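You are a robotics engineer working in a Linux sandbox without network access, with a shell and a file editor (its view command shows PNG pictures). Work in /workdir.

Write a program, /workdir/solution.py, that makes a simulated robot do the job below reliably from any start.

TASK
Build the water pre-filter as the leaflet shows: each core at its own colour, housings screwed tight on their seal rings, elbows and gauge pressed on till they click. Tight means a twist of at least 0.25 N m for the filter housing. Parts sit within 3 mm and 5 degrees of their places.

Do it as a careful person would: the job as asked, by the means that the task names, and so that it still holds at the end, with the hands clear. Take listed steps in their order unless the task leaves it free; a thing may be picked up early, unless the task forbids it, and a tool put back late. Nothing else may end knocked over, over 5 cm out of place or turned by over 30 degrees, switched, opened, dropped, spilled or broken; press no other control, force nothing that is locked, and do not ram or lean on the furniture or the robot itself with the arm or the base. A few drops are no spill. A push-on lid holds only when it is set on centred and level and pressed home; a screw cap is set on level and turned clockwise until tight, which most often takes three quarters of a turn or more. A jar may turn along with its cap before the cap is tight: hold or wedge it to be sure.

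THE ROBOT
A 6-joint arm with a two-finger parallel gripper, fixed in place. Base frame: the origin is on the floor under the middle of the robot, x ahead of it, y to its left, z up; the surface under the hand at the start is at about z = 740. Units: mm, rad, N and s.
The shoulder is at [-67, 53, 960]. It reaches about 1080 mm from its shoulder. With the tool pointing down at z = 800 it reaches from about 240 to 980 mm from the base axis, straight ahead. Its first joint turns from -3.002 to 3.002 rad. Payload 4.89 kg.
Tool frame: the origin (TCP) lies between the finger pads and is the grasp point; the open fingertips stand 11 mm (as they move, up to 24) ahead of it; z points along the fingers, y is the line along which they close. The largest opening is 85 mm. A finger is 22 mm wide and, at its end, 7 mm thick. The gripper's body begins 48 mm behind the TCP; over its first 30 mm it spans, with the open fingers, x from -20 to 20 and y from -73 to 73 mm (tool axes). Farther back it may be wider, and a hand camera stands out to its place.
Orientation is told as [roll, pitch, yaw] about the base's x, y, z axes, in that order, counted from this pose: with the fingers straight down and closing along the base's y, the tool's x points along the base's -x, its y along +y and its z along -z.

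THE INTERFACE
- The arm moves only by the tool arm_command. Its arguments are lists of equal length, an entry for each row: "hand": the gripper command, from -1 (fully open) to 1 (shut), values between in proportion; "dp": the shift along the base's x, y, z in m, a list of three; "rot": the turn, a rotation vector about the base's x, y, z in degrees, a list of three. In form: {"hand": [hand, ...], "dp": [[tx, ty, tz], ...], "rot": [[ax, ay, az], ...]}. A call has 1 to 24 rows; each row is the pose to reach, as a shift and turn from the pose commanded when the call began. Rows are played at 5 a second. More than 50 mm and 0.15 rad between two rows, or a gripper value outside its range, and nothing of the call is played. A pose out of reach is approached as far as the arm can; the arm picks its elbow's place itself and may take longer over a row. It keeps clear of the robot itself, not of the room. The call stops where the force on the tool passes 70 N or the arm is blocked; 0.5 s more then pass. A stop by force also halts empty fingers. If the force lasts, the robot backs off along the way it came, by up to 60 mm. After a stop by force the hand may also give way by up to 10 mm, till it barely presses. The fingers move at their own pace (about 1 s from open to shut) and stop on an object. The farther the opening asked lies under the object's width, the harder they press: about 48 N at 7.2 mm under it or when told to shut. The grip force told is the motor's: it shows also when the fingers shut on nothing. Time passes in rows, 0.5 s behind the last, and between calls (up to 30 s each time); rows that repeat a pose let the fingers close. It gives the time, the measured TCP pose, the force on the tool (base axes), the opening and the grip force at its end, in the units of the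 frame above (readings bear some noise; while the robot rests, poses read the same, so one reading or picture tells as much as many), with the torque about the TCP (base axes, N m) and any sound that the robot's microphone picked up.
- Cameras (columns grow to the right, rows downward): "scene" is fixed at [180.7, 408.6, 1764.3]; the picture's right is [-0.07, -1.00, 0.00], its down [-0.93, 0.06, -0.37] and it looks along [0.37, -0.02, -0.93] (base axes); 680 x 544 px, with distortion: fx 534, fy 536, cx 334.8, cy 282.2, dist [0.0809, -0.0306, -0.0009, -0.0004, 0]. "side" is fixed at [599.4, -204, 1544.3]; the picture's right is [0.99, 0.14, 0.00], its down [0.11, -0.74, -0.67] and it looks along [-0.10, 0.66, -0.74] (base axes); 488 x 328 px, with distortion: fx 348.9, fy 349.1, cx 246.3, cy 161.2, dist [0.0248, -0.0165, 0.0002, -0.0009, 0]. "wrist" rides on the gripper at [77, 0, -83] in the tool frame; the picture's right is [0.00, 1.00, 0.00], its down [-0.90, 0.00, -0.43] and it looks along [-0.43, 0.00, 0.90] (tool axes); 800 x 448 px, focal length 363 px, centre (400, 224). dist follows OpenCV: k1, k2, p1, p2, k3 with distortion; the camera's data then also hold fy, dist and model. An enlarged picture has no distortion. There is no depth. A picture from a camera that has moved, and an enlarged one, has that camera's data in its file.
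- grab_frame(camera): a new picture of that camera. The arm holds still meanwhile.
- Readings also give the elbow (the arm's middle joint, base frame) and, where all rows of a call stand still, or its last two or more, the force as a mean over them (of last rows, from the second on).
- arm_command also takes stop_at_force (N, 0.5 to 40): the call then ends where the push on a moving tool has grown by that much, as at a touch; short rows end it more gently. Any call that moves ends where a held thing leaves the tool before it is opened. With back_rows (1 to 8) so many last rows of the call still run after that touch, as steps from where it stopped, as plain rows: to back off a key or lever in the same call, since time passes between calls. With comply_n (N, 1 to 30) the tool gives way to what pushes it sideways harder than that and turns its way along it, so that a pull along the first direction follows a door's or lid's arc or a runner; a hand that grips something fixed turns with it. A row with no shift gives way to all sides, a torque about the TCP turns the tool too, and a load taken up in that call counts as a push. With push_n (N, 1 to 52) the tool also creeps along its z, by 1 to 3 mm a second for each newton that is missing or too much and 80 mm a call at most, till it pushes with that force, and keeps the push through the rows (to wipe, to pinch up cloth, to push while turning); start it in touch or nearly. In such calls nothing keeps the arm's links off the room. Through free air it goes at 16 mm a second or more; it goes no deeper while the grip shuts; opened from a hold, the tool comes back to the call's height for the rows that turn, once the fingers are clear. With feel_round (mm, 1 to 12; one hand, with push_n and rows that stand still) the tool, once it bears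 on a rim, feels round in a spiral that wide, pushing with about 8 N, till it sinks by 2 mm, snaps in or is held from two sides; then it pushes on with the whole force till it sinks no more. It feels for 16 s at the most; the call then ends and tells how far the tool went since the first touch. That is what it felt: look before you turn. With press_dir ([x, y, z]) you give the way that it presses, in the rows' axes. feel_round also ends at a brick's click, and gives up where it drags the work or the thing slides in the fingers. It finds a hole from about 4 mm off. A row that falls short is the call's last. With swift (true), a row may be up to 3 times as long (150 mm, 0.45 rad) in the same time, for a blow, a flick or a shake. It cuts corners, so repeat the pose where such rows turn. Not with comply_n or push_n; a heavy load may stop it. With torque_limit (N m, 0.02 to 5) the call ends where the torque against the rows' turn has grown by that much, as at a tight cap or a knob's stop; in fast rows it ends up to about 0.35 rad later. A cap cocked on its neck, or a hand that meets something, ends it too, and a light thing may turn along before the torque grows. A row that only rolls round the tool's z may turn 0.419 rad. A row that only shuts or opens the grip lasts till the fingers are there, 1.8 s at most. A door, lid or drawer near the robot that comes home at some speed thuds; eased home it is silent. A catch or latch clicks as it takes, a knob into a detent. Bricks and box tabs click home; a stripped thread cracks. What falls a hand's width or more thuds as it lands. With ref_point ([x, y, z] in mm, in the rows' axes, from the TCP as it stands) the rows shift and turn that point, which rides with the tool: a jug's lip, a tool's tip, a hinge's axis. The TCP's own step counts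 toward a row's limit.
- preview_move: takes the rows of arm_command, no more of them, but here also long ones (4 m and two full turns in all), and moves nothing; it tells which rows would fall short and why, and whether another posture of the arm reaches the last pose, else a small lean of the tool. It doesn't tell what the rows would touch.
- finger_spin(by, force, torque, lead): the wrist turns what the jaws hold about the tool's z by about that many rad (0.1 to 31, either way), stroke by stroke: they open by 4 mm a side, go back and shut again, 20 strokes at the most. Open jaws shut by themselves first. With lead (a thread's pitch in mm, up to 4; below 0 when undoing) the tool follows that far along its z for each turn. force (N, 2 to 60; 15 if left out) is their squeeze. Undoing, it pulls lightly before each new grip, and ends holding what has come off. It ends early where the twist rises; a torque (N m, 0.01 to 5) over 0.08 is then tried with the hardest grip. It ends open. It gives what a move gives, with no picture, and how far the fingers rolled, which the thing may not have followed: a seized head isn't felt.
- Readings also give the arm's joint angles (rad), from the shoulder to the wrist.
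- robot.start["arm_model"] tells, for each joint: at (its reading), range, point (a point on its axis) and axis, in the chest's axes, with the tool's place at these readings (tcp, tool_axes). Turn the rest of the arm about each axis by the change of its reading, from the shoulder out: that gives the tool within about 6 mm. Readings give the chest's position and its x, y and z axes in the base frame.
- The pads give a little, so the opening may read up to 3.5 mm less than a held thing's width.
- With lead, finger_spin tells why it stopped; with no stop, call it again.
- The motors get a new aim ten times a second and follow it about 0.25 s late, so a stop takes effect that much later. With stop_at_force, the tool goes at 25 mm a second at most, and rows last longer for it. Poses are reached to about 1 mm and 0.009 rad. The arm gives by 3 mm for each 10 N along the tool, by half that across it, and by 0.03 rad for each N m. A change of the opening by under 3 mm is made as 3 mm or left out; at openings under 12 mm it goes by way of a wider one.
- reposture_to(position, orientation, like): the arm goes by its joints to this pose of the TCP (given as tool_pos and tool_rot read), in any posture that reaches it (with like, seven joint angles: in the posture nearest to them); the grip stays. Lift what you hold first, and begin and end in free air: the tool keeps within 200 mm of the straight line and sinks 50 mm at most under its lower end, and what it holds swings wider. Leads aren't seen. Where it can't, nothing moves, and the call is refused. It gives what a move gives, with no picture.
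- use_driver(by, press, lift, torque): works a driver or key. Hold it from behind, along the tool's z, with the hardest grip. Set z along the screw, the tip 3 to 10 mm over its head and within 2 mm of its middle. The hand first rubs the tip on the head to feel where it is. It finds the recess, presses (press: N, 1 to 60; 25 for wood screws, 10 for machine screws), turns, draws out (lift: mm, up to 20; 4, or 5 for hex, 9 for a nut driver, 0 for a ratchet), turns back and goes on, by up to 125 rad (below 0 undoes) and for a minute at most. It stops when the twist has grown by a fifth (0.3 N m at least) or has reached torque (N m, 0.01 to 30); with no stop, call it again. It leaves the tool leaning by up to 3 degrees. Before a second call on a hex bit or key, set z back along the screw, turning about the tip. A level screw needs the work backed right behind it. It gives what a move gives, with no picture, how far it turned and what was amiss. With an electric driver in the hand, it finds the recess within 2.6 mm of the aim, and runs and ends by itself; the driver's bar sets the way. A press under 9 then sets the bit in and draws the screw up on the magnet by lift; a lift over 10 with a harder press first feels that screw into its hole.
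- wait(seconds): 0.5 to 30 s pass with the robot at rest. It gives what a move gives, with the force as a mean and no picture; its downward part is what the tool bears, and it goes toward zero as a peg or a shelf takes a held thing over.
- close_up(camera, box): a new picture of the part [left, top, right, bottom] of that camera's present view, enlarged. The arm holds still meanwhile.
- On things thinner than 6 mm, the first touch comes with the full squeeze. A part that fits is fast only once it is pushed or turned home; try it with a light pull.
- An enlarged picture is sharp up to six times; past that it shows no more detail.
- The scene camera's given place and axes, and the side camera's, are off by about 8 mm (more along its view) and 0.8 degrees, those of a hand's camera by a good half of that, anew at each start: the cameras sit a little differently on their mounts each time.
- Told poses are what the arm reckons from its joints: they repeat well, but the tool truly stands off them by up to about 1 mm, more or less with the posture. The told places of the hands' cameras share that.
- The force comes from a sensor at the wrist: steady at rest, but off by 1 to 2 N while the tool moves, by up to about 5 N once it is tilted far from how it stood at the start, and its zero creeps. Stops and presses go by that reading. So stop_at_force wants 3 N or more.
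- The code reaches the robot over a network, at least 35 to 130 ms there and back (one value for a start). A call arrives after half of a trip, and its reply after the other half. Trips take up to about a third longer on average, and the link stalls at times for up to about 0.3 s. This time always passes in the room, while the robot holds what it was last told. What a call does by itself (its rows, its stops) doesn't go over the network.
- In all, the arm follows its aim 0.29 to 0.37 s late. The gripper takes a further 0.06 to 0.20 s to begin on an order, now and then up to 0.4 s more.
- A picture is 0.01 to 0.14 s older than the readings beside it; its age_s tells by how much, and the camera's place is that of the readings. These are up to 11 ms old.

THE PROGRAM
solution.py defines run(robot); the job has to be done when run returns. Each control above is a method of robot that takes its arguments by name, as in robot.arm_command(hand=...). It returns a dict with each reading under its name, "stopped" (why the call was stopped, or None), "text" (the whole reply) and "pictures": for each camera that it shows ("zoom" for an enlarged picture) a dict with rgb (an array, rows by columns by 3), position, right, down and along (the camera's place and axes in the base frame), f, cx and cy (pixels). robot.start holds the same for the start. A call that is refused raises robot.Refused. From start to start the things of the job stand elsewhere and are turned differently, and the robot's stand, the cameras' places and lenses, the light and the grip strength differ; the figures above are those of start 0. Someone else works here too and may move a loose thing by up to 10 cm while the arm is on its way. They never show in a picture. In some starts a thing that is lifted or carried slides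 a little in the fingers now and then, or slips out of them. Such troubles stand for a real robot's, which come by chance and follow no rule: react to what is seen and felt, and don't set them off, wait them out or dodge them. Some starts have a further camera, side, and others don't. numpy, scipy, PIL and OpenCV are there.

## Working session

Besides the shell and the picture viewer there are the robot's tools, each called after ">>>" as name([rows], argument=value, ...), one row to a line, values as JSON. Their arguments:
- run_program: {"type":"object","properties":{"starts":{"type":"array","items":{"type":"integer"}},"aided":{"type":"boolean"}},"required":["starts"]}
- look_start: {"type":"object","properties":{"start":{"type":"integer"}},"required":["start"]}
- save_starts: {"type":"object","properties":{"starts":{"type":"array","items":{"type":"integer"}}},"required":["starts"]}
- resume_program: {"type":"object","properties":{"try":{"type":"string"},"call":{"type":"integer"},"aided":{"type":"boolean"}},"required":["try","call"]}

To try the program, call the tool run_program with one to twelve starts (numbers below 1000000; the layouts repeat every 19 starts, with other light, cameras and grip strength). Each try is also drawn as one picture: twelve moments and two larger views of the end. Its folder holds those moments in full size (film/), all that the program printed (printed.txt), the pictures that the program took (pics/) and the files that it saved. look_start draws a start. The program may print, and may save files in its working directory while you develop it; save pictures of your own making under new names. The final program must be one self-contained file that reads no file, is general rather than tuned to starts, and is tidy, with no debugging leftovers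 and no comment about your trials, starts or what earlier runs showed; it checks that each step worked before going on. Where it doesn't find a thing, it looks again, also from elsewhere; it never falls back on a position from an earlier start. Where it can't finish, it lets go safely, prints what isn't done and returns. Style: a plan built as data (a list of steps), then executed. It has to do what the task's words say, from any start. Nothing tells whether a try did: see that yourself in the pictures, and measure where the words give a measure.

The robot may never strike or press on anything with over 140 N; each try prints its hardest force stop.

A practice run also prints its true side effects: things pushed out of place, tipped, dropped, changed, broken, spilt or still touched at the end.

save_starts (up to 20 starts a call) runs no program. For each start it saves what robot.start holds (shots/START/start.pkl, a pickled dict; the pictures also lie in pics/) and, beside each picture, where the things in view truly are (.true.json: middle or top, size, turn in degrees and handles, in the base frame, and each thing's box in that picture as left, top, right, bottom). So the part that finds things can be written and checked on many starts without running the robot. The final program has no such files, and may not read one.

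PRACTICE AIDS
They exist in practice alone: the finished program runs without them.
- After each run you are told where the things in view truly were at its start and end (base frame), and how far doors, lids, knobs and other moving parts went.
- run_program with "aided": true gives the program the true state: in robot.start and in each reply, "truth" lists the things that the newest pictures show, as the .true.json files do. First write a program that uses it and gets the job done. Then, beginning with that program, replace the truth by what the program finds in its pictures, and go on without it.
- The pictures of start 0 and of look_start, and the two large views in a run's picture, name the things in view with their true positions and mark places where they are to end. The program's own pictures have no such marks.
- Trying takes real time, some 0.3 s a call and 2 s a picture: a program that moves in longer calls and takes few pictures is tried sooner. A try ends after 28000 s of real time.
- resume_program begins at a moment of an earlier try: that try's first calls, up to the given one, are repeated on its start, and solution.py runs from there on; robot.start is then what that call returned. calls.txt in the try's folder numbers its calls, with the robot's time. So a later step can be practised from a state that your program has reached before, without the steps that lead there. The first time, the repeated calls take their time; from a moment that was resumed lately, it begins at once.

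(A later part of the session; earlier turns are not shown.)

View /workdir/v/sc0.png

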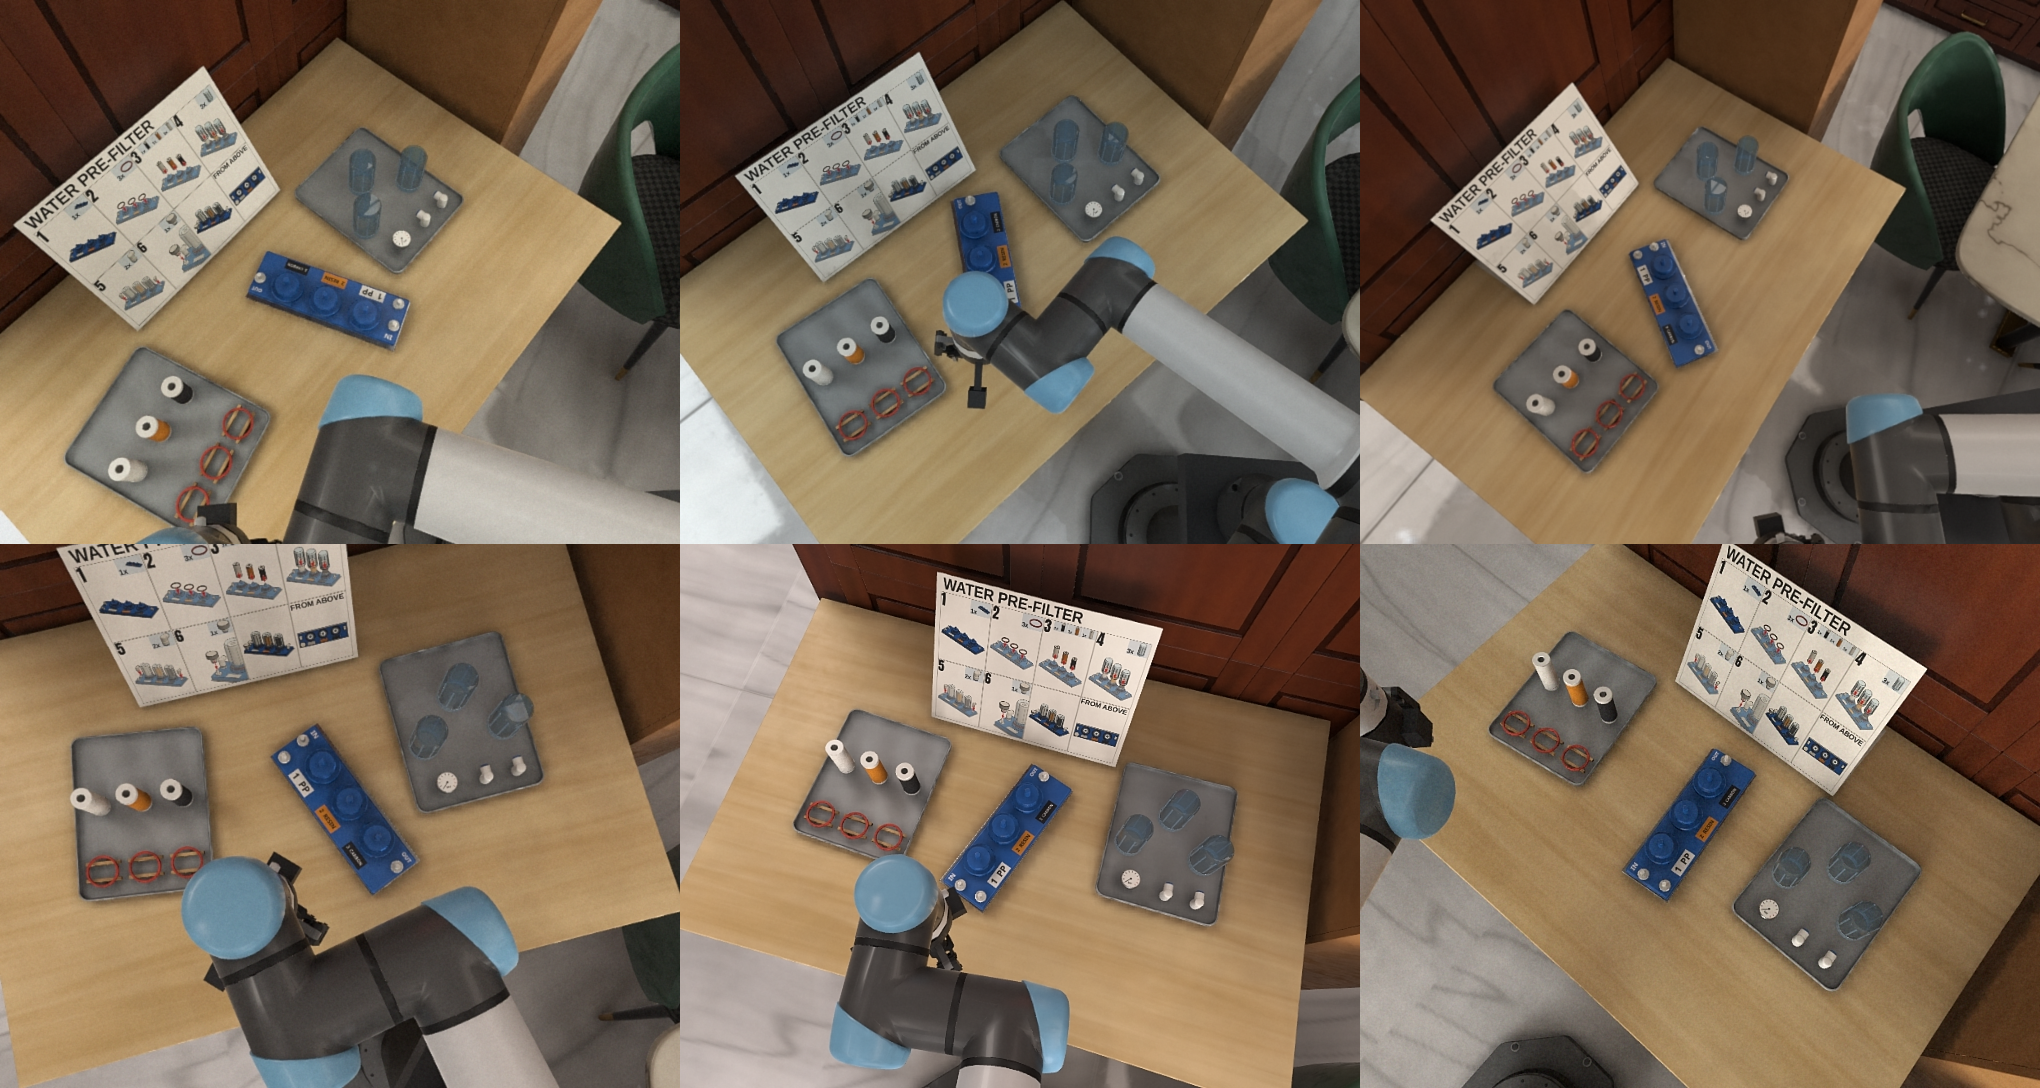

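View /workdir/v/sc6.png

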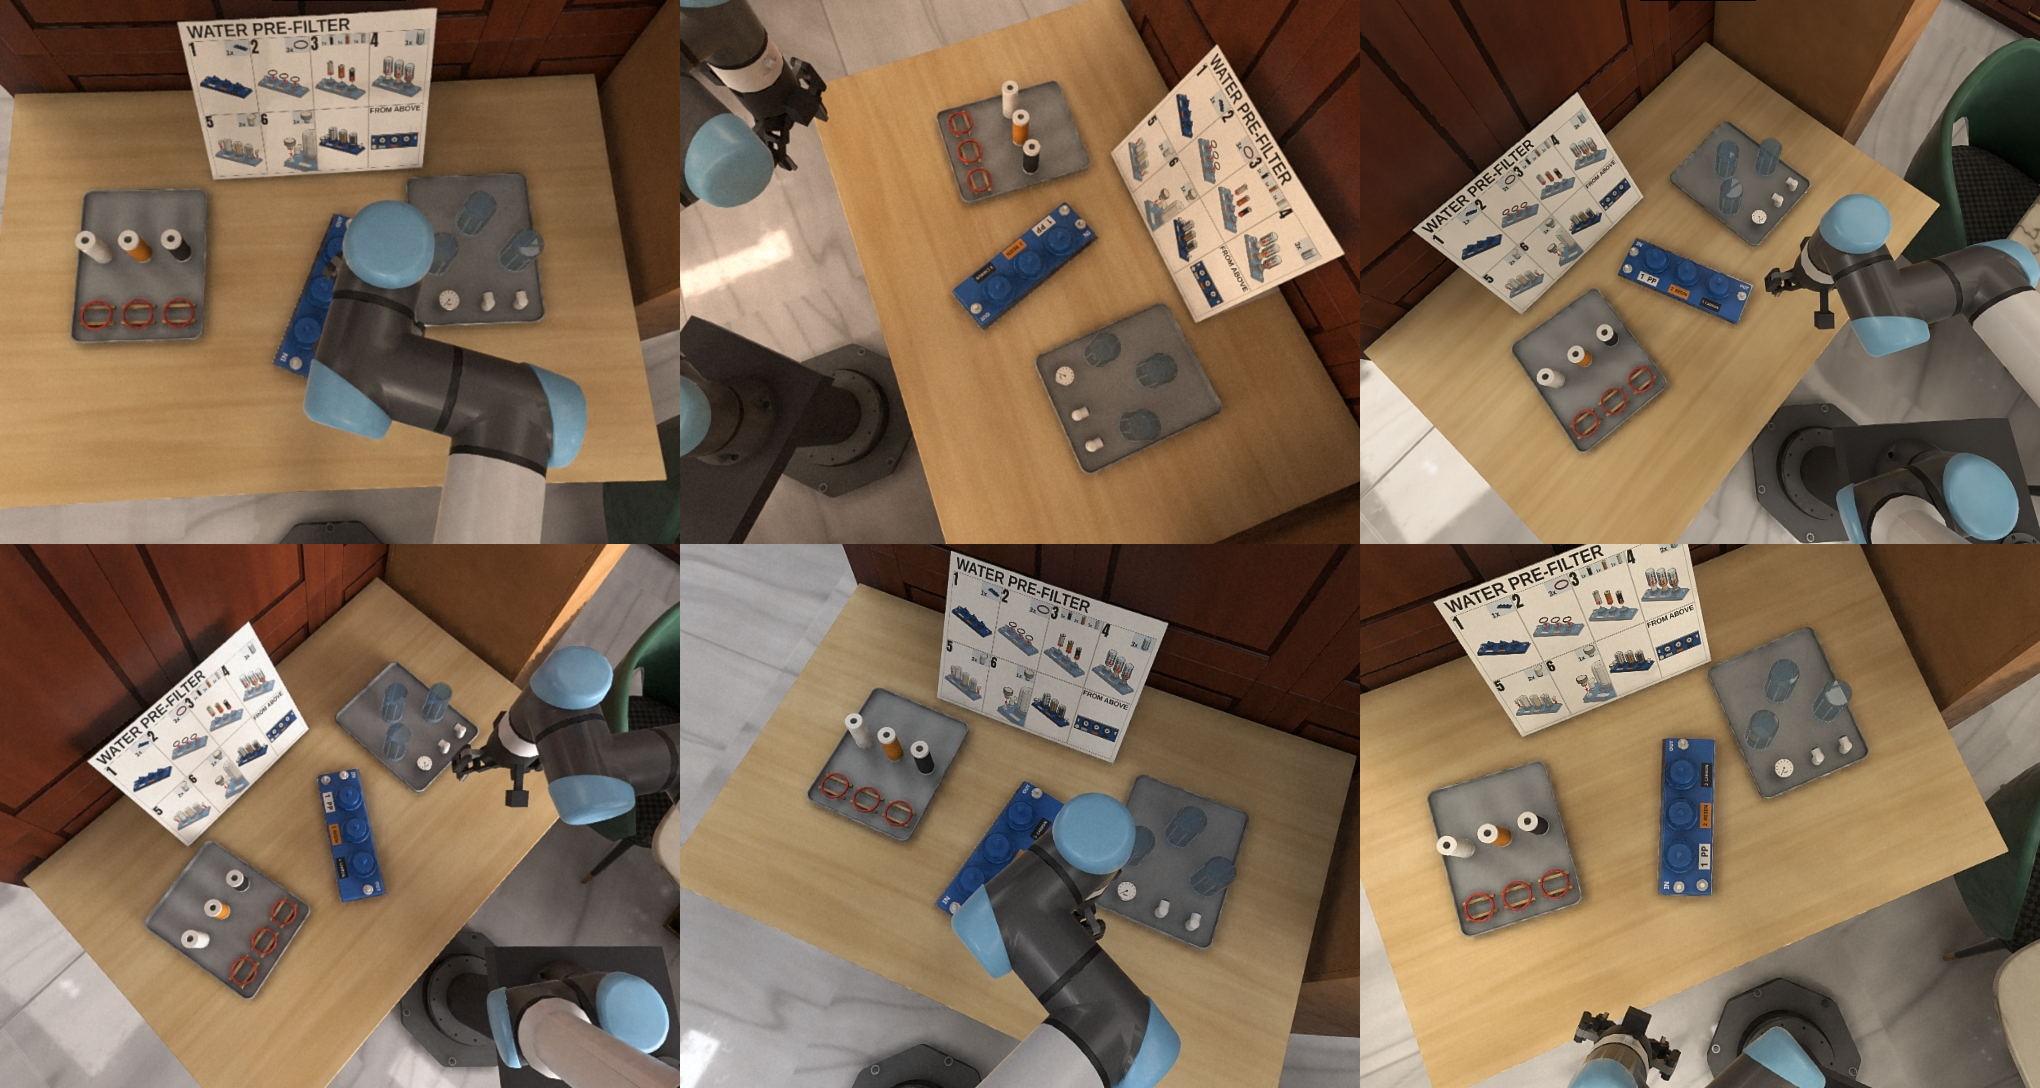

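View /workdir/v/sc12.png

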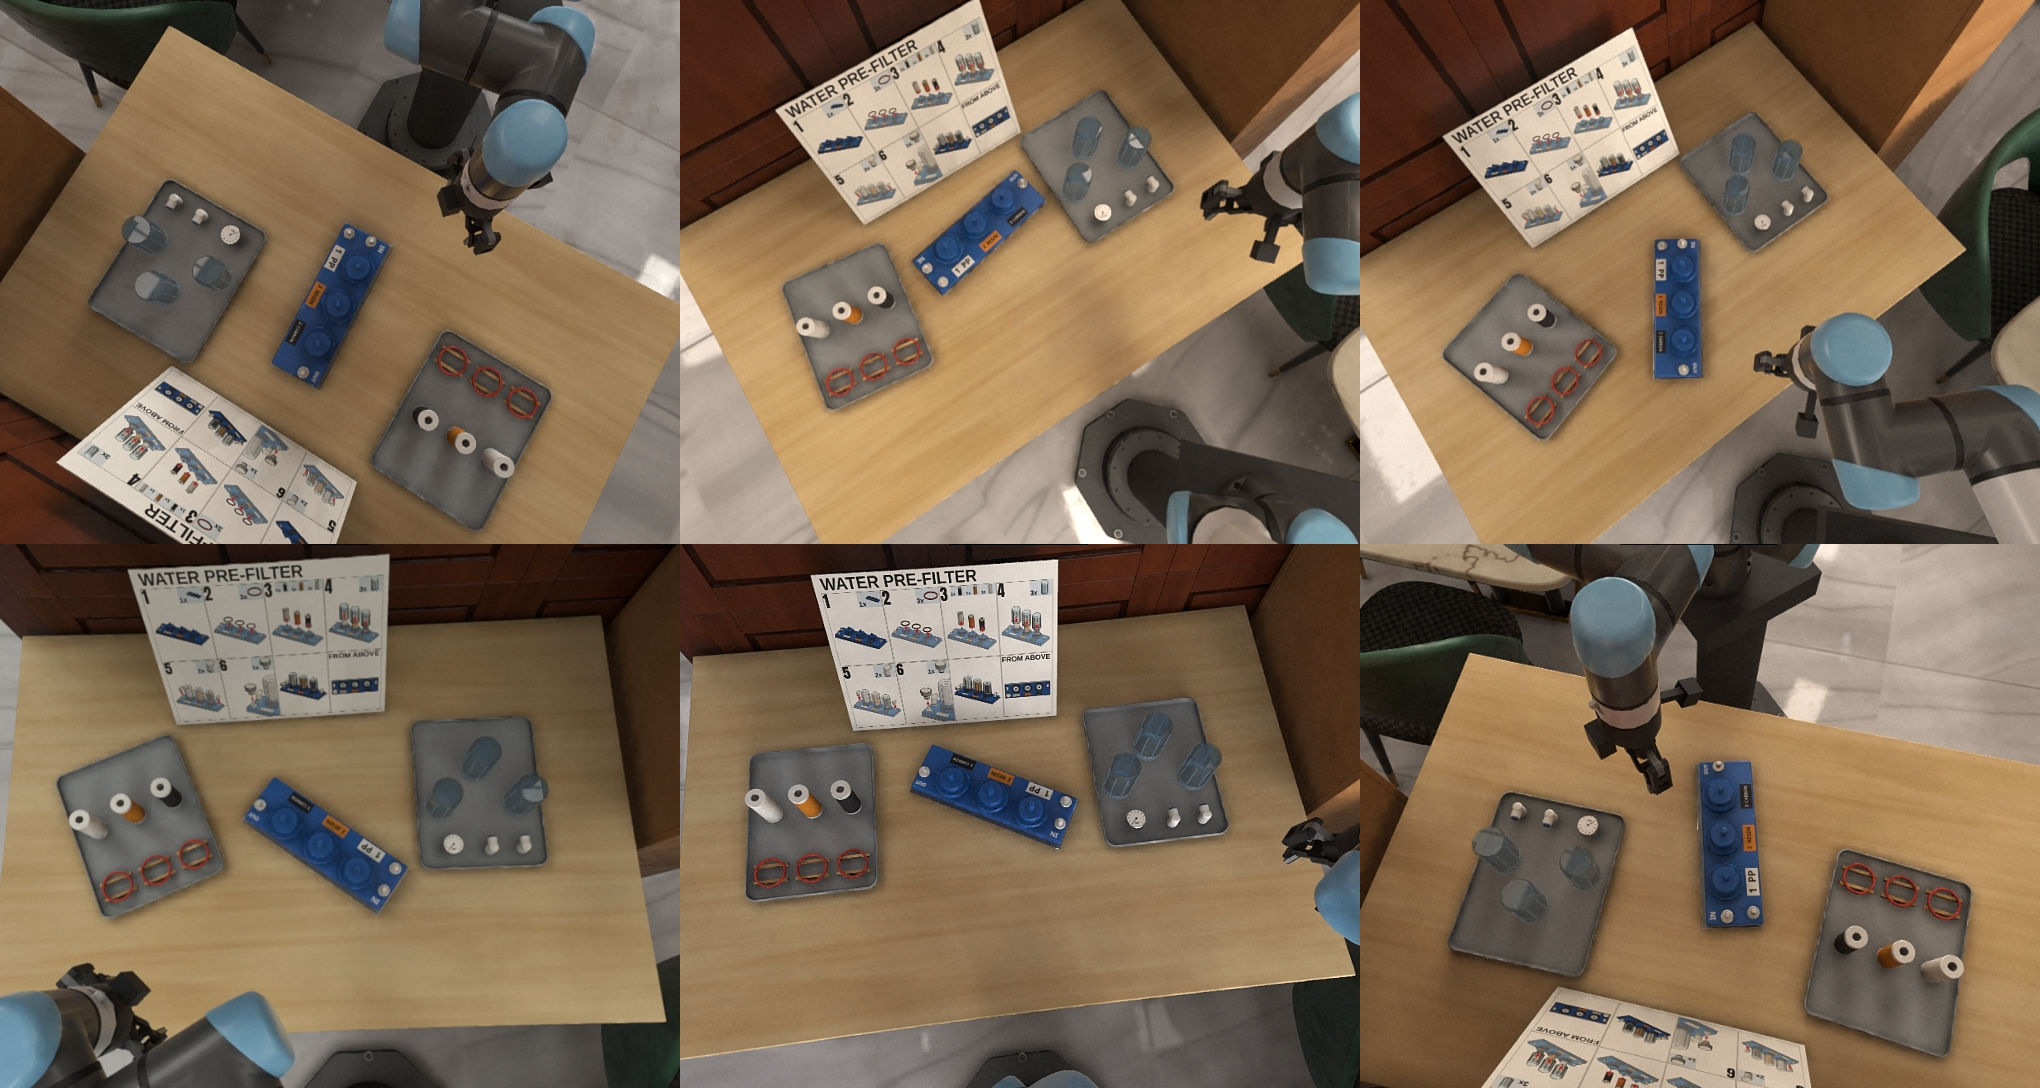

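```bash
cd /workdir && grep -E -- "---|manifold|gauge|white|tray" v/truth.txt | cut -c1-110; python3 -c "import torch" ; python3 -c "import cv2,scipy,numpy;print(cv2.__version__,scipy.__version__,numpy.__version__)"; which gcc g++; free -g
```

```text
--- 0 [134.5, 530.5, 1081.6] [0.0, 0.0, 0.0] [1.178, 0.073, 0.0, 1.651, 1.724, 1.571, 1.178] [-0.2, -0.3, 960.
    ('filter core tray', (311.0, 708.0, 748.0)) [240.0, 300.0, 16.0] -31.0 [740.0, 756.0]
    ('filter manifold', (556.0, 403.0, 774.0)) [320.0, 110.0, 68.0] 65.0 [740.0, 808.0]
    ('pressure gauge', (666.0, 242.0, 762.0)) [38.0, 38.0, 36.0] -45.0 [744.0, 780.0]
    ('white filter core', (258.0, 764.0, 786.0)) [36.0, 34.0, 85.0] -31.0 [744.0, 829.0]
--- 1 [261.1, 503.7, 1083.7] [0.002, 0.0, 0.0] [0.941, 0.089, 0.0, 1.63, 1.719, 1.571, 0.941] [-0.0, -0.0, 960
    ('filter core tray', (303.0, 779.0, 748.0)) [240.0, 300.0, 16.0] -51.0 [740.0, 756.0]
    ('filter manifold', (542.0, 538.0, 774.0)) [320.0, 110.0, 68.0] 15.0 [740.0, 808.0]
    ('pressure gauge', (666.0, 313.0, 762.0)) [38.0, 38.0, 36.0] -45.0 [744.0, 780.0]
    ('white filter core', (272.0, 850.0, 786.0)) [36.0, 34.0, 85.0] -51.0 [744.0, 829.0]
--- 2 [14.9, 489.9, 1042.2] [-0.002, 0.0, 0.0] [1.388, -0.012, 0.0, 1.843, 1.829, 1.571, 1.386] [0.0, -0.2, 96
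    ('filter manifold', (513.0, 553.0, 774.0)) [320.0, 110.0, 68.0] -167.0 [740.0, 808.0]
    ('pressure gauge', (708.0, 329.0, 762.0)) [38.0, 38.0, 36.0] -44.0 [744.0, 780.0]
    ('white filter core', (315.0, 867.0, 786.0)) [36.0, 34.0, 85.0] -49.0 [744.0, 829.0]
--- 3 [201.9, 441.0, 1091.0] [0.0, 0.0, 0.0] [0.965, -0.108, 0.0, 1.805, 1.698, 1.571, 0.965] [0.1, -0.0, 959.
    ('filter manifold', (396.0, 450.0, 774.0)) [320.0, 110.0, 68.0] -113.0 [740.0, 808.0]
    ('pressure gauge', (525.0, 313.0, 762.0)) [38.0, 38.0, 36.0] -45.0 [744.0, 780.0]
    ('white filter core', (173.0, 837.0, 786.0)) [36.0, 34.0, 85.0] -53.0 [744.0, 829.0]
--- 4 [232.8, 439.7, 996.9] [0.0, 0.0, 0.0] [0.909, -0.024, 0.0, 1.977, 1.953, 1.571, 0.909] [0.0, 0.1, 959.9]
    ('filter manifold', (434.0, 587.0, 774.0)) [320.0, 110.0, 68.0] 25.0 [740.0, 808.0]
    ('pressure gauge', (595.0, 383.0, 762.0)) [38.0, 38.0, 36.0] -45.0 [744.0, 780.0]
    ('white filter core', (207.0, 890.0, 786.0)) [36.0, 34.0, 85.0] -48.0 [744.0, 829.0]
--- 5 [134.5, 608.7, 1074.9] [0.002, 0.0, -0.002] [1.229, 0.262, 0.0, 1.447, 1.71, 1.571, 1.23] [-0.0, 0.1, 96
    ('filter manifold', (504.0, 611.0, 774.0)) [320.0, 110.0, 68.0] 51.0 [740.0, 808.0]
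    ('pressure gauge', (631.0, 419.0, 762.0)) [38.0, 38.0, 36.0] -45.0 [744.0, 780.0]
    ('white filter core', (231.0, 953.0, 786.0)) [36.0, 34.0, 85.0] -37.0 [744.0, 829.0]
--- 6 [494.2, 374.7, 1068.5] [0.0, 0.0, 0.0] [0.476, 0.169, 0.0, 1.576, 1.745, 1.571, 0.475] [0.1, 0.2, 959.9]
    ('filter housing tray', (785.0, 346.0, 748.0)) [240.0, 300.0, 16.0] -45.0 [740.0, 756.0]
    ('filter manifold', (529.0, 484.0, 774.0)) [320.0, 110.0, 68.0] 22.0 [740.0, 808.0]
    ('pressure gauge', (666.0, 313.0, 762.0)) [38.0, 38.0, 36.0] -45.0 [744.0, 780.0]
    ('white filter core', (294.0, 859.0, 786.0)) [36.0, 34.0, 85.0] -46.0 [744.0, 829.0]
--- 7 [70.2, 438.4, 1080.7] [0.0, 0.0, -0.001] [1.237, -0.166, 0.0, 1.881, 1.716, 1.571, 1.239] [-0.1, -0.1, 9
    ('filter manifold', (415.0, 500.0, 774.0)) [320.0, 110.0, 68.0] -116.0 [740.0, 808.0]
    ('pressure gauge', (578.0, 314.0, 762.0)) [38.0, 38.0, 36.0] -42.0 [744.0, 780.0]
    ('white filter core', (232.0, 828.0, 786.0)) [36.0, 34.0, 85.0] -48.0 [744.0, 829.0]
--- 8 [412.1, 224.1, 1002.8] [0.0, 0.0, 0.004] [0.241, -0.173, 0.0, 2.093, 1.92, 1.571, 0.237] [0.2, 0.1, 960.
    ('filter manifold', (524.0, 436.0, 774.0)) [320.0, 110.0, 68.0] -117.0 [740.0, 808.0]
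    ('pressure gauge', (666.0, 242.0, 762.0)) [38.0, 38.0, 36.0] -45.0 [744.0, 780.0]
    ('white filter core', (305.0, 743.0, 786.0)) [36.0, 34.0, 85.0] -55.0 [744.0, 829.0]
--- 9 [451.3, 196.5, 1056.0] [0.0, 0.0, 0.0] [0.154, -0.157, 0.0, 1.939, 1.78, 1.571, 0.154] [-0.0, 0.1, 960.0
    ('filter housing tray', (714.0, 276.0, 748.0)) [240.0, 300.0, 16.0] -45.0 [740.0, 756.0]
    ('filter manifold', (429.0, 426.0, 774.0)) [320.0, 110.0, 68.0] -170.0 [740.0, 808.0]
    ('pressure gauge', (595.0, 242.0, 762.0)) [38.0, 38.0, 36.0] -45.0 [744.0, 780.0]
    ('white filter core', (188.0, 768.0, 786.0)) [36.0, 34.0, 85.0] -34.0 [744.0, 829.0]
--- 10 [516.5, 304.0, 1021.0] [0.0, 0.002, 0.001] [0.34, 0.136, 0.0, 1.74, 1.876, 1.571, 0.339] [0.1, -0.0, 96
    ('filter housing tray', (785.0, 346.0, 748.0)) [240.0, 300.0, 16.0] -45.0 [740.0, 756.0]
    ('filter manifold', (475.0, 478.0, 774.0)) [320.0, 110.0, 68.0] 34.0 [740.0, 808.0]
    ('pressure gauge', (666.0, 313.0, 762.0)) [38.0, 38.0, 36.0] -45.0 [744.0, 780.0]
    ('white filter core', (291.0, 828.0, 786.0)) [36.0, 34.0, 85.0] -46.0 [744.0, 829.0]
--- 11 [148.6, 464.3, 991.3] [0.0, 0.002, 0.003] [1.094, -0.017, 0.0, 1.986, 1.967, 1.569, 1.091] [-0.1, -0.1,
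    ('filter manifold', (509.0, 528.0, 774.0)) [320.0, 110.0, 68.0] 21.0 [740.0, 808.0]
    ('pressure gauge', (666.0, 383.0, 762.0)) [38.0, 38.0, 36.0] -45.0 [744.0, 780.0]
    ('white filter core', (283.0, 909.0, 786.0)) [36.0, 34.0, 85.0] -51.0 [744.0, 829.0]
--- 12 [246.9, 466.6, 1002.8] [0.0, 0.002, -0.002] [0.92, 0.044, 0.0, 1.892, 1.934, 1.571, 0.922] [0.1, -0.2, 
    ('filter core tray', (298.0, 819.0, 748.0)) [240.0, 300.0, 16.0] -46.0 [740.0, 756.0]
    ('filter manifold', (473.0, 529.0, 774.0)) [320.0, 110.0, 68.0] 47.0 [740.0, 808.0]
    ('pressure gauge', (631.0, 348.0, 762.0)) [38.0, 38.0, 36.0] -45.0 [744.0, 780.0]
    ('white filter core', (260.0, 887.0, 786.0)) [36.0, 34.0, 85.0] -46.0 [744.0, 829.0]
--- 13 [521.8, 203.5, 1067.6] [-0.002, 0.0, 0.002] [0.147, 0.005, 0.0, 1.759, 1.763, 1.573, 0.145] [0.1, -0.2,
    ('filter housing tray', (714.0, 417.0, 748.0)) [240.0, 300.0, 16.0] -45.0 [740.0, 756.0]
    ('filter manifold', (505.0, 644.0, 774.0)) [320.0, 110.0, 68.0] -34.0 [740.0, 808.0]
    ('pressure gauge', (595.0, 383.0, 762.0)) [38.0, 38.0, 36.0] -45.0 [744.0, 780.0]
    ('white filter core', (215.0, 924.0, 786.0)) [36.0, 34.0, 85.0] -53.0 [744.0, 829.0]
--- 14 [379.7, 249.2, 1012.1] [0.0, 0.0, 0.0] [0.326, -0.215, 0.0, 2.1, 1.885, 1.571, 0.326] [-0.1, -0.0, 960.
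    ('filter manifold', (519.0, 474.0, 774.0)) [320.0, 110.0, 68.0] -170.0 [740.0, 808.0]
    ('pressure gauge', (737.0, 313.0, 762.0)) [38.0, 38.0, 36.0] -45.0 [744.0, 780.0]
    ('white filter core', (312.0, 827.0, 786.0)) [36.0, 34.0, 85.0] -29.0 [744.0, 829.0]
--- 15 [76.5, 550.1, 1046.8] [0.0, 0.0, 0.0] [1.295, 0.124, 0.0, 1.686, 1.812, 1.571, 1.295] [-0.0, 0.1, 960.1
    ('filter core tray', (224.0, 853.0, 748.0)) [240.0, 300.0, 16.0] -23.0 [740.0, 756.0]
    ('filter manifold', (436.0, 564.0, 774.0)) [320.0, 110.0, 68.0] 98.0 [740.0, 808.0]
    ('pressure gauge', (595.0, 383.0, 762.0)) [38.0, 38.0, 36.0] -45.0 [744.0, 780.0]
    ('white filter core', (163.0, 901.0, 786.0)) [36.0, 34.0, 85.0] -23.0 [744.0, 829.0]
--- 16 [612.1, 15.2, 1042.4] [0.0, 0.0, 0.0] [-0.218, 0.133, 0.0, 1.688, 1.82, 1.571, -0.218] [0.0, -0.1, 959.
    ('filter housing tray', (756.0, 302.0, 748.0)) [240.0, 300.0, 16.0] -44.0 [740.0, 756.0]
    ('filter manifold', (516.0, 517.0, 774.0)) [320.0, 110.0, 68.0] 106.0 [740.0, 808.0]
    ('pressure gauge', (638.0, 267.0, 762.0)) [38.0, 38.0, 36.0] -44.0 [744.0, 780.0]
    ('white filter core', (222.0, 827.0, 786.0)) [36.0, 34.0, 85.0] -45.0 [744.0, 829.0]
--- 17 [464.1, 406.1, 1041.6] [0.0, 0.0, 0.0] [0.552, 0.182, 0.0, 1.632, 1.813, 1.571, 0.552] [0.0, -0.2, 960.
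    ('filter housing tray', (679.0, 382.0, 748.0)) [240.0, 300.0, 16.0] -45.0 [740.0, 756.0]
    ('filter manifold', (355.0, 500.0, 774.0)) [320.0, 110.0, 68.0] -120.0 [740.0, 808.0]
    ('pressure gauge', (560.0, 348.0, 762.0)) [38.0, 38.0, 36.0] -45.0 [744.0, 780.0]
    ('white filter core', (192.0, 878.0, 786.0)) [36.0, 34.0, 85.0] -50.0 [744.0, 829.0]
--- 18 [253.6, 428.7, 1033.6] [0.0, -0.002, 0.002] [0.857, -0.061, 0.0, 1.913, 1.852, 1.573, 0.857] [-0.0, 0.1
    ('filter manifold', (339.0, 490.0, 774.0)) [320.0, 110.0, 68.0] 2.0 [740.0, 808.0]
    ('pressure gauge', (518.0, 316.0, 762.0)) [38.0, 38.0, 36.0] -46.0 [744.0, 780.0]
    ('white filter core', (116.0, 845.0, 786.0)) [36.0, 34.0, 85.0] -45.0 [744.0, 829.0]
4.12.0 1.16.1 2.3.5
               total        used        free      shared  buff/cache   available
Mem:               3           0           3           0           0           3
Swap:              0           0           0Traceback (most recent call last):
  File "<string>", line 1, in <module>
    import torch
ModuleNotFoundError: No module named 'torch'
which: no gcc in (/usr/local/sbin:/usr/local/bin:/usr/sbin:/usr/bin:/sbin:/bin)
which: no g++ in (/usr/local/sbin:/usr/local/bin:/usr/sbin:/usr/bin:/sbin:/bin)
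```

```bash
cd /workdir && mkdir -p dev && cat > dev/base.py <<'EOF'
import math
import numpy as np
import cv2
from scipy.spatial.transform import Rotation as Rot

def save(name, pic):
    import pickle
    cv2.imwrite(name + '.png', pic['rgb'][:, :, ::-1])
    pickle.dump({k: v for k, v in pic.items() if k != 'rgb'}, open(name + '.pkl', 'wb'))

class Arm:
    def __init__(s, robot):
        s.r = robot
        s.last = robot.start
        s.p = np.array(robot.start['tool_pos'], float)
        s.R = Rot.from_euler('xyz', robot.start['tool_rot'])
        s.hand = -1.0
    def go(s, p=None, yaw=None, R=None, hand=None, step=45., astep=0.14, **kw):
        p = s.p if p is None else np.array(p, float)
        if yaw is not None: R = Rot.from_euler('z', yaw, degrees=True)
        if R is None: R = s.R
        if hand is not None: s.hand = hand
        rv = (R * s.R.inv()).as_rotvec()
        d = p - s.p
        n = max(1, int(math.ceil(max(np.linalg.norm(d) / step, np.linalg.norm(rv) / astep))))
        done = 0
        while done < n:
            m = min(24, n - done)
            out = s.r.arm_command(hand=[s.hand] * m, dp=[list(d * (i + 1) / n / 1000) for i in range(m)], rot=[list(np.degrees(rv) * (i + 1) / n) for i in range(m)], **kw)
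            done += m
            s.last = out
            if out['stopped']:
                print('STOP', out['stopped'])
                s.p = np.array(out['tool_pos']); s.R = Rot.from_euler('xyz', out['tool_rot'])
                return out
        s.p = p; s.R = R
        return out
EOF
cat dev/base.py > solution.py; cat >> solution.py <<'EOF'

def run(robot):
    a = Arm(robot)
    for i, box in enumerate([[130,15,260,105],[255,15,385,105],[150,100,280,190],[260,100,390,190], [130,10,390,190]]):
        o = robot.close_up(camera='scene', box=box)
        print(o['text'], list(o['pictures']), o['pictures']['zoom']['rgb'].shape)
        save(f'leaf{i}', o['pictures']['zoom'])
    T = {t['name']: t for t in robot.start['truth']} if isinstance(robot.start['truth'], list) else robot.start['truth']
    print(robot.start['truth'])
    o = a.go([516+30, 517+30, 950], yaw=45)
    print(o['text'], list(o['pictures']), o.keys())
    for yaw, p in [(45, [516, 517, 950]), (106, [516, 517, 930]), (16, [516, 517, 900]), (45, [230, 720, 900]), (45, [680, 230, 900]), (45, [760, 300, 950])]:
        a.go([a.p[0], a.p[1], 960])
        a.go([p[0], p[1], 960], yaw=yaw)
        a.go(p)
        o = robot.grab_frame(camera='wrist')
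        print(o['text'])
        save(f'w{yaw}_{p[0]}_{p[2]}', o['pictures']['wrist'])
        o = robot.close_up(camera='wrist', box=[250,150,550,400])
        print(o['pictures']['zoom']['rgb'].shape, {k:v for k,v in o['pictures']['zoom'].items() if k!='rgb'})
        save(f'z{yaw}_{p[0]}_{p[2]}', o['pictures']['zoom'])
EOF
```

```text
(no output)
```

>>> run_program(starts=[16], aided=true)

```text
start 16: the program ran to its end; ended at 35 s after 36 calls; force stops 0; side effects: none; picture: runs/002_start16/film.png
truly, at the start (base frame, mm): filter manifold middle [516.0, 517.0, 774.0], turned 106.0 degrees; seal ring middle [137.0, 742.0, 754.0], turned -45.0 degrees; white filter core middle [222.0, 827.0, 786.0], turned -45.0 degrees; seal ring middle [190.0, 689.0, 754.0], turned -45.0 degrees; orange filter core middle [275.0, 774.0, 786.0], turned -45.0 degrees; seal ring middle [243.0, 636.0, 754.0], turned -45.0 degrees; black filter core middle [328.0, 721.0, 786.0], turned -45.0 degrees; filter housing middle [685.0, 337.0, 794.0], turned -44.0 degrees; filter housing middle [791.0, 338.0, 794.0], turned -44.0 degrees; filter housing middle [792.0, 232.0, 794.0], turned -44.0 degrees; elbow fitting middle [690.0, 213.0, 761.0], turned -44.0 degrees; elbow fitting middle [733.0, 171.0, 761.0], turned -44.0 degrees; pressure gauge middle [638.0, 267.0, 762.0], turned -44.0 degrees; filter housing tray middle [756.0, 302.0, 748.0], turned -44.0 degrees
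truly, at the end (base frame, mm): filter manifold middle [516.0, 517.0, 774.0], turned 106.0 degrees; seal ring middle [137.0, 742.0, 754.0], turned -45.0 degrees; white filter core middle [222.0, 827.0, 786.0], turned -45.0 degrees; seal ring middle [190.0, 689.0, 754.0], turned -45.0 degrees; orange filter core middle [275.0, 774.0, 786.0], turned -45.0 degrees; seal ring middle [243.0, 636.0, 754.0], turned -45.0 degrees; black filter core middle [328.0, 721.0, 786.0], turned -45.0 degrees; filter housing middle [685.0, 337.0, 794.0], turned -44.0 degrees; filter housing middle [791.0, 338.0, 794.0], turned -44.0 degrees; filter housing middle [792.0, 232.0, 794.0], turned -44.0 degrees; elbow fitting middle [690.0, 213.0, 761.0], turned -44.0 degrees; elbow fitting middle [733.0, 171.0, 761.0], turned -44.0 degrees; pressure gauge middle [638.0, 267.0, 762.0], turned -44.0 degrees; filter housing tray middle [756.0, 302.0, 748.0], turned -44.0 degrees
0]}, {'name': 'pressure gauge', 'centre': [638.0, 267.0, 762.0], 'size': [38.0, 38.0, 36.0], 'yaw': -44.0, 'tilt': 0, 'foot_top_z': [744.0, 780.0]}, {'name': 'filter housing tray', 'centre': [756.0, 302.0, 748.0], 'size': [240.0, 300.0, 16.0], 'yaw': -44.0, 'tilt': 0, 'foot_top_z': [740.0, 756.0]}]
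clock: 4.8
tool_pos: [546.4, 546.0, 950.3]
tool_rot: [0.002, 0.002, 0.782]
ft_force: [0.1, -0.3, 0.0]
ft_torque: [0.04, 0.02, 0.01]
opening: 85.3
grasp_force: 0.0
joint angles: [0.658, 0.614, 0.0, 1.255, 1.866, 1.569, -0.124]
elbow: [248.9, 155.3, 1307.0]
joints allow a turn about the tool's z of: [3.142, -2.793]
chest position: [0.0, -0.1, 959.9]
chest axes: [[1.0, 0.0, 0.0], [0.0, 1.0, 0.0], [0.0, 0.0, 1.0]] [] dict_keys(['stopped', 'text', 'clock', 'tool_pos', 'tool_rot', 'ft_force', 'ft_torque', 'opening', 'grasp_force', 'joint angles', 'elbow', "joints allow a turn about the tool's z of", 'chest position', 'chest axes', 'truth', 'pictures'])
taken
(448, 800, 3) {'position': array([ 462.8,  462.9, 1033.8]), 'right': array([-7.052e-01,  7.090e-01,  7.000e-04]), 'down': array([0.6412, 0.6374, 0.4274]), 'along': array([ 0.3025,  0.3018, -0.9041]), 'f': 650.6, 'cx': 400.0, 'cy': 132.6, 'age_s': 0.045}
taken
(448, 800, 3) {'position': array([ 538.6,  443.2, 1014. ]), 'right': array([-0.961 , -0.2766,  0.0024]), 'down': array([-0.2491,  0.8689,  0.4277]), 'along': array([-0.1205,  0.4103, -0.9039]), 'f': 650.6, 'cx': 400.0, 'cy': 132.6, 'age_s': 0.027}
taken
(448, 800, 3) {'position': array([443.4, 495.4, 983.6]), 'right': array([-2.785e-01,  9.605e-01, -4.000e-04]), 'down': array([0.8681, 0.2518, 0.4279]), 'along': array([ 0.4111,  0.1188, -0.9038]), 'f': 650.6, 'cx': 400.0, 'cy': 132.6, 'age_s': 0.025}
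taken
(448, 800, 3) {'position': array([176.8, 665.7, 983.2]), 'right': array([-7.072e-01,  7.070e-01,  1.000e-04]), 'down': array([0.6379, 0.638 , 0.4313]), 'along': array([ 0.3048,  0.3052, -0.9022]), 'f': 650.6, 'cx': 400.0, 'cy': 132.6, 'age_s': 0.022}
taken
(448, 800, 3) {'position': array([626.5, 175.5, 983.2]), 'right': array([-7.075e-01,  7.067e-01,  2.000e-04]), 'down': array([0.6377, 0.6383, 0.4312]), 'along': array([ 0.3046,  0.3052, -0.9023]), 'f': 650.6, 'cx': 400.0, 'cy': 132.6, 'age_s': 0.034}
taken
(448, 800, 3) {'position': array([ 706.2,  245.3, 1033.3]), 'right': array([-7.073e-01,  7.069e-01,  5.000e-04]), 'down': array([0.638 , 0.6382, 0.431 ]), 'along': array([ 0.3043,  0.3052, -0.9023]), 'f': 650.6, 'cx': 400.0, 'cy': 132.6, 'age_s': 0.025}
```

```bash
cd /workdir && ls -R runs | head -90; head -20 runs/002_start16/printed.txt | cut -c1-300; cat runs/002_start16/calls.txt | cut -c1-200 | head -20
```

```text
runs:
002_start16

runs/002_start16:
calls.txt
film
film.png
leaf0.pkl
leaf0.png
leaf1.pkl
leaf1.png
leaf2.pkl
leaf2.png
leaf3.pkl
leaf3.png
leaf4.pkl
leaf4.png
pics
printed.txt
solution.py
w106_516_930.pkl
w106_516_930.png
w16_516_900.pkl
w16_516_900.png
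w45_230_900.pkl
w45_230_900.png
w45_516_950.pkl
w45_516_950.png
w45_680_900.pkl
w45_680_900.png
w45_760_950.pkl
w45_760_950.png
z106_516_930.pkl
z106_516_930.png
z16_516_900.pkl
z16_516_900.png
z45_230_900.pkl
z45_230_900.png
z45_516_950.pkl
z45_516_950.png
z45_680_900.pkl
z45_680_900.png
z45_760_950.pkl
z45_760_950.png

runs/002_start16/film:
00_0s.png
01_7s.png
02_7s.png
03_12s.png
04_17s.png
05_17s.png
06_23s.png
07_23s.png
08_30s.png
09_35s.png
10_35s.png
11_35s.png

runs/002_start16/pics:
000_scene.json
000_scene.png
000_side.json
000_side.png
000_wrist.json
000_wrist.png
001_zoom.json
001_zoom.png
002_zoom.json
002_zoom.png
003_zoom.json
003_zoom.png
004_zoom.json
004_zoom.png
005_zoom.json
005_zoom.png
011_wrist.json
011_wrist.png
012_zoom.json
012_zoom.png
017_wrist.json
017_wrist.png
018_zoom.json
018_zoom.png
023_wrist.json
023_wrist.png
024_zoom.json
024_zoom.png
029_wrist.json
029_wrist.png
5.32 times; it has an f, cx and cy of its own ['zoom'] (545, 680, 3)
5.28 times; it has an f, cx and cy of its own ['zoom'] (545, 680, 3)
5.29 times; it has an f, cx and cy of its own ['zoom'] (545, 680, 3)
5.25 times; it has an f, cx and cy of its own ['zoom'] (545, 680, 3)
2.64 times; it has an f, cx and cy of its own ['zoom'] (545, 680, 3)
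[{'name': 'filter manifold', 'centre': [516.0, 517.0, 774.0], 'size': [320.0, 110.0, 68.0], 'yaw': 106.0, 'tilt': 0, 'foot_top_z': [740.0, 808.0]}, {'name': 'seal ring', 'centre': [137.0, 742.0, 754.0], 'size': [56.0, 56.0, 5.0], 'yaw': -45.0, 'tilt': 0, 'foot_top_z': [752.0, 757.0]}, {'name': 'whit
clock: 4.8
tool_pos: [546.4, 546.0, 950.3]
tool_rot: [0.002, 0.002, 0.782]
ft_force: [0.1, -0.3, 0.0]
ft_torque: [0.04, 0.02, 0.01]
opening: 85.3
grasp_force: 0.0
joint angles: [0.658, 0.614, 0.0, 1.255, 1.866, 1.569, -0.124]
elbow: [248.9, 155.3, 1307.0]
joints allow a turn about the tool's z of: [3.142, -2.793]
chest position: [0.0, -0.1, 959.9]
chest axes: [[1.0, 0.0, 0.0], [0.0, 1.0, 0.0], [0.0, 0.0, 1.0]] [] dict_keys(['stopped', 'text', 'clock', 'tool_pos', 'tool_rot', 'ft_force', 'ft_torque', 'opening', 'grasp_force', 'joint angles', 'elbow', "joints allow a turn about the tool's z of", 'chest position', 'chest axes', 'truth', 'picture
taken
(448, 800, 3) {'position': array([ 462.8,  462.9, 1033.8]), 'right': array([-7.052e-01,  7.090e-01,  7.000e-04]), 'down': array([0.6412, 0.6374, 0.4274]), 'along': array([ 0.3025,  0.3018, -0.9041]), 'f': 650.6, 'cx': 400.0, 'cy': 132.6, 'age_s': 0.045}
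1 0.1 s close_up
2 0.2 s close_up
3 0.3 s close_up
4 0.4 s close_up
5 0.6 s close_up
6 4.8 s arm_command
7 6.6 s arm_command
8 7.6 s arm_command
9 8.5 s arm_command
10 8.6 s grab_frame
11 8.7 s close_up
12 9.7 s arm_command
13 12.0 s arm_command
14 12.9 s arm_command
15 13.0 s grab_frame
16 13.1 s close_up
17 14.1 s arm_command
18 17.2 s arm_command
19 18.4 s arm_command
20 18.5 s grab_frame
```

```bash
cd /workdir && cat > dev/mont.py <<'EOF'
import sys,cv2,numpy as np
# mont.py out cols scale files...
out,cols,sc=sys.argv[1],int(sys.argv[2]),float(sys.argv[3])
ims=[cv2.imread(f) for f in sys.argv[4:]]
h=max(i.shape[0] for i in ims); w=max(i.shape[1] for i in ims)
L=[]
for f,i in zip(sys.argv[4:],ims):
    c=np.zeros((h,w,3),np.uint8); c[:i.shape[0],:i.shape[1]]=i
    c=cv2.resize(c,None,fx=sc,fy=sc,interpolation=cv2.INTER_AREA if sc<1 else cv2.INTER_CUBIC)
    cv2.putText(c,'/'.join(f.split('/')[-3:])[-44:],(3,12),0,0.42,(0,255,255),1)
    L.append(c)
while len(L)%cols: L.append(np.zeros_like(L[0]))
cv2.imwrite(out,np.vstack([np.hstack(L[i:i+cols]) for i in range(0,len(L),cols)]))
EOF
python3 dev/mont.py v/a.png 2 1.3 runs/002_start16/leaf[0-3].png; python3 dev/mont.py v/b.png 2 1 runs/002_start16/z*.png
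```

```text
(no output)
```

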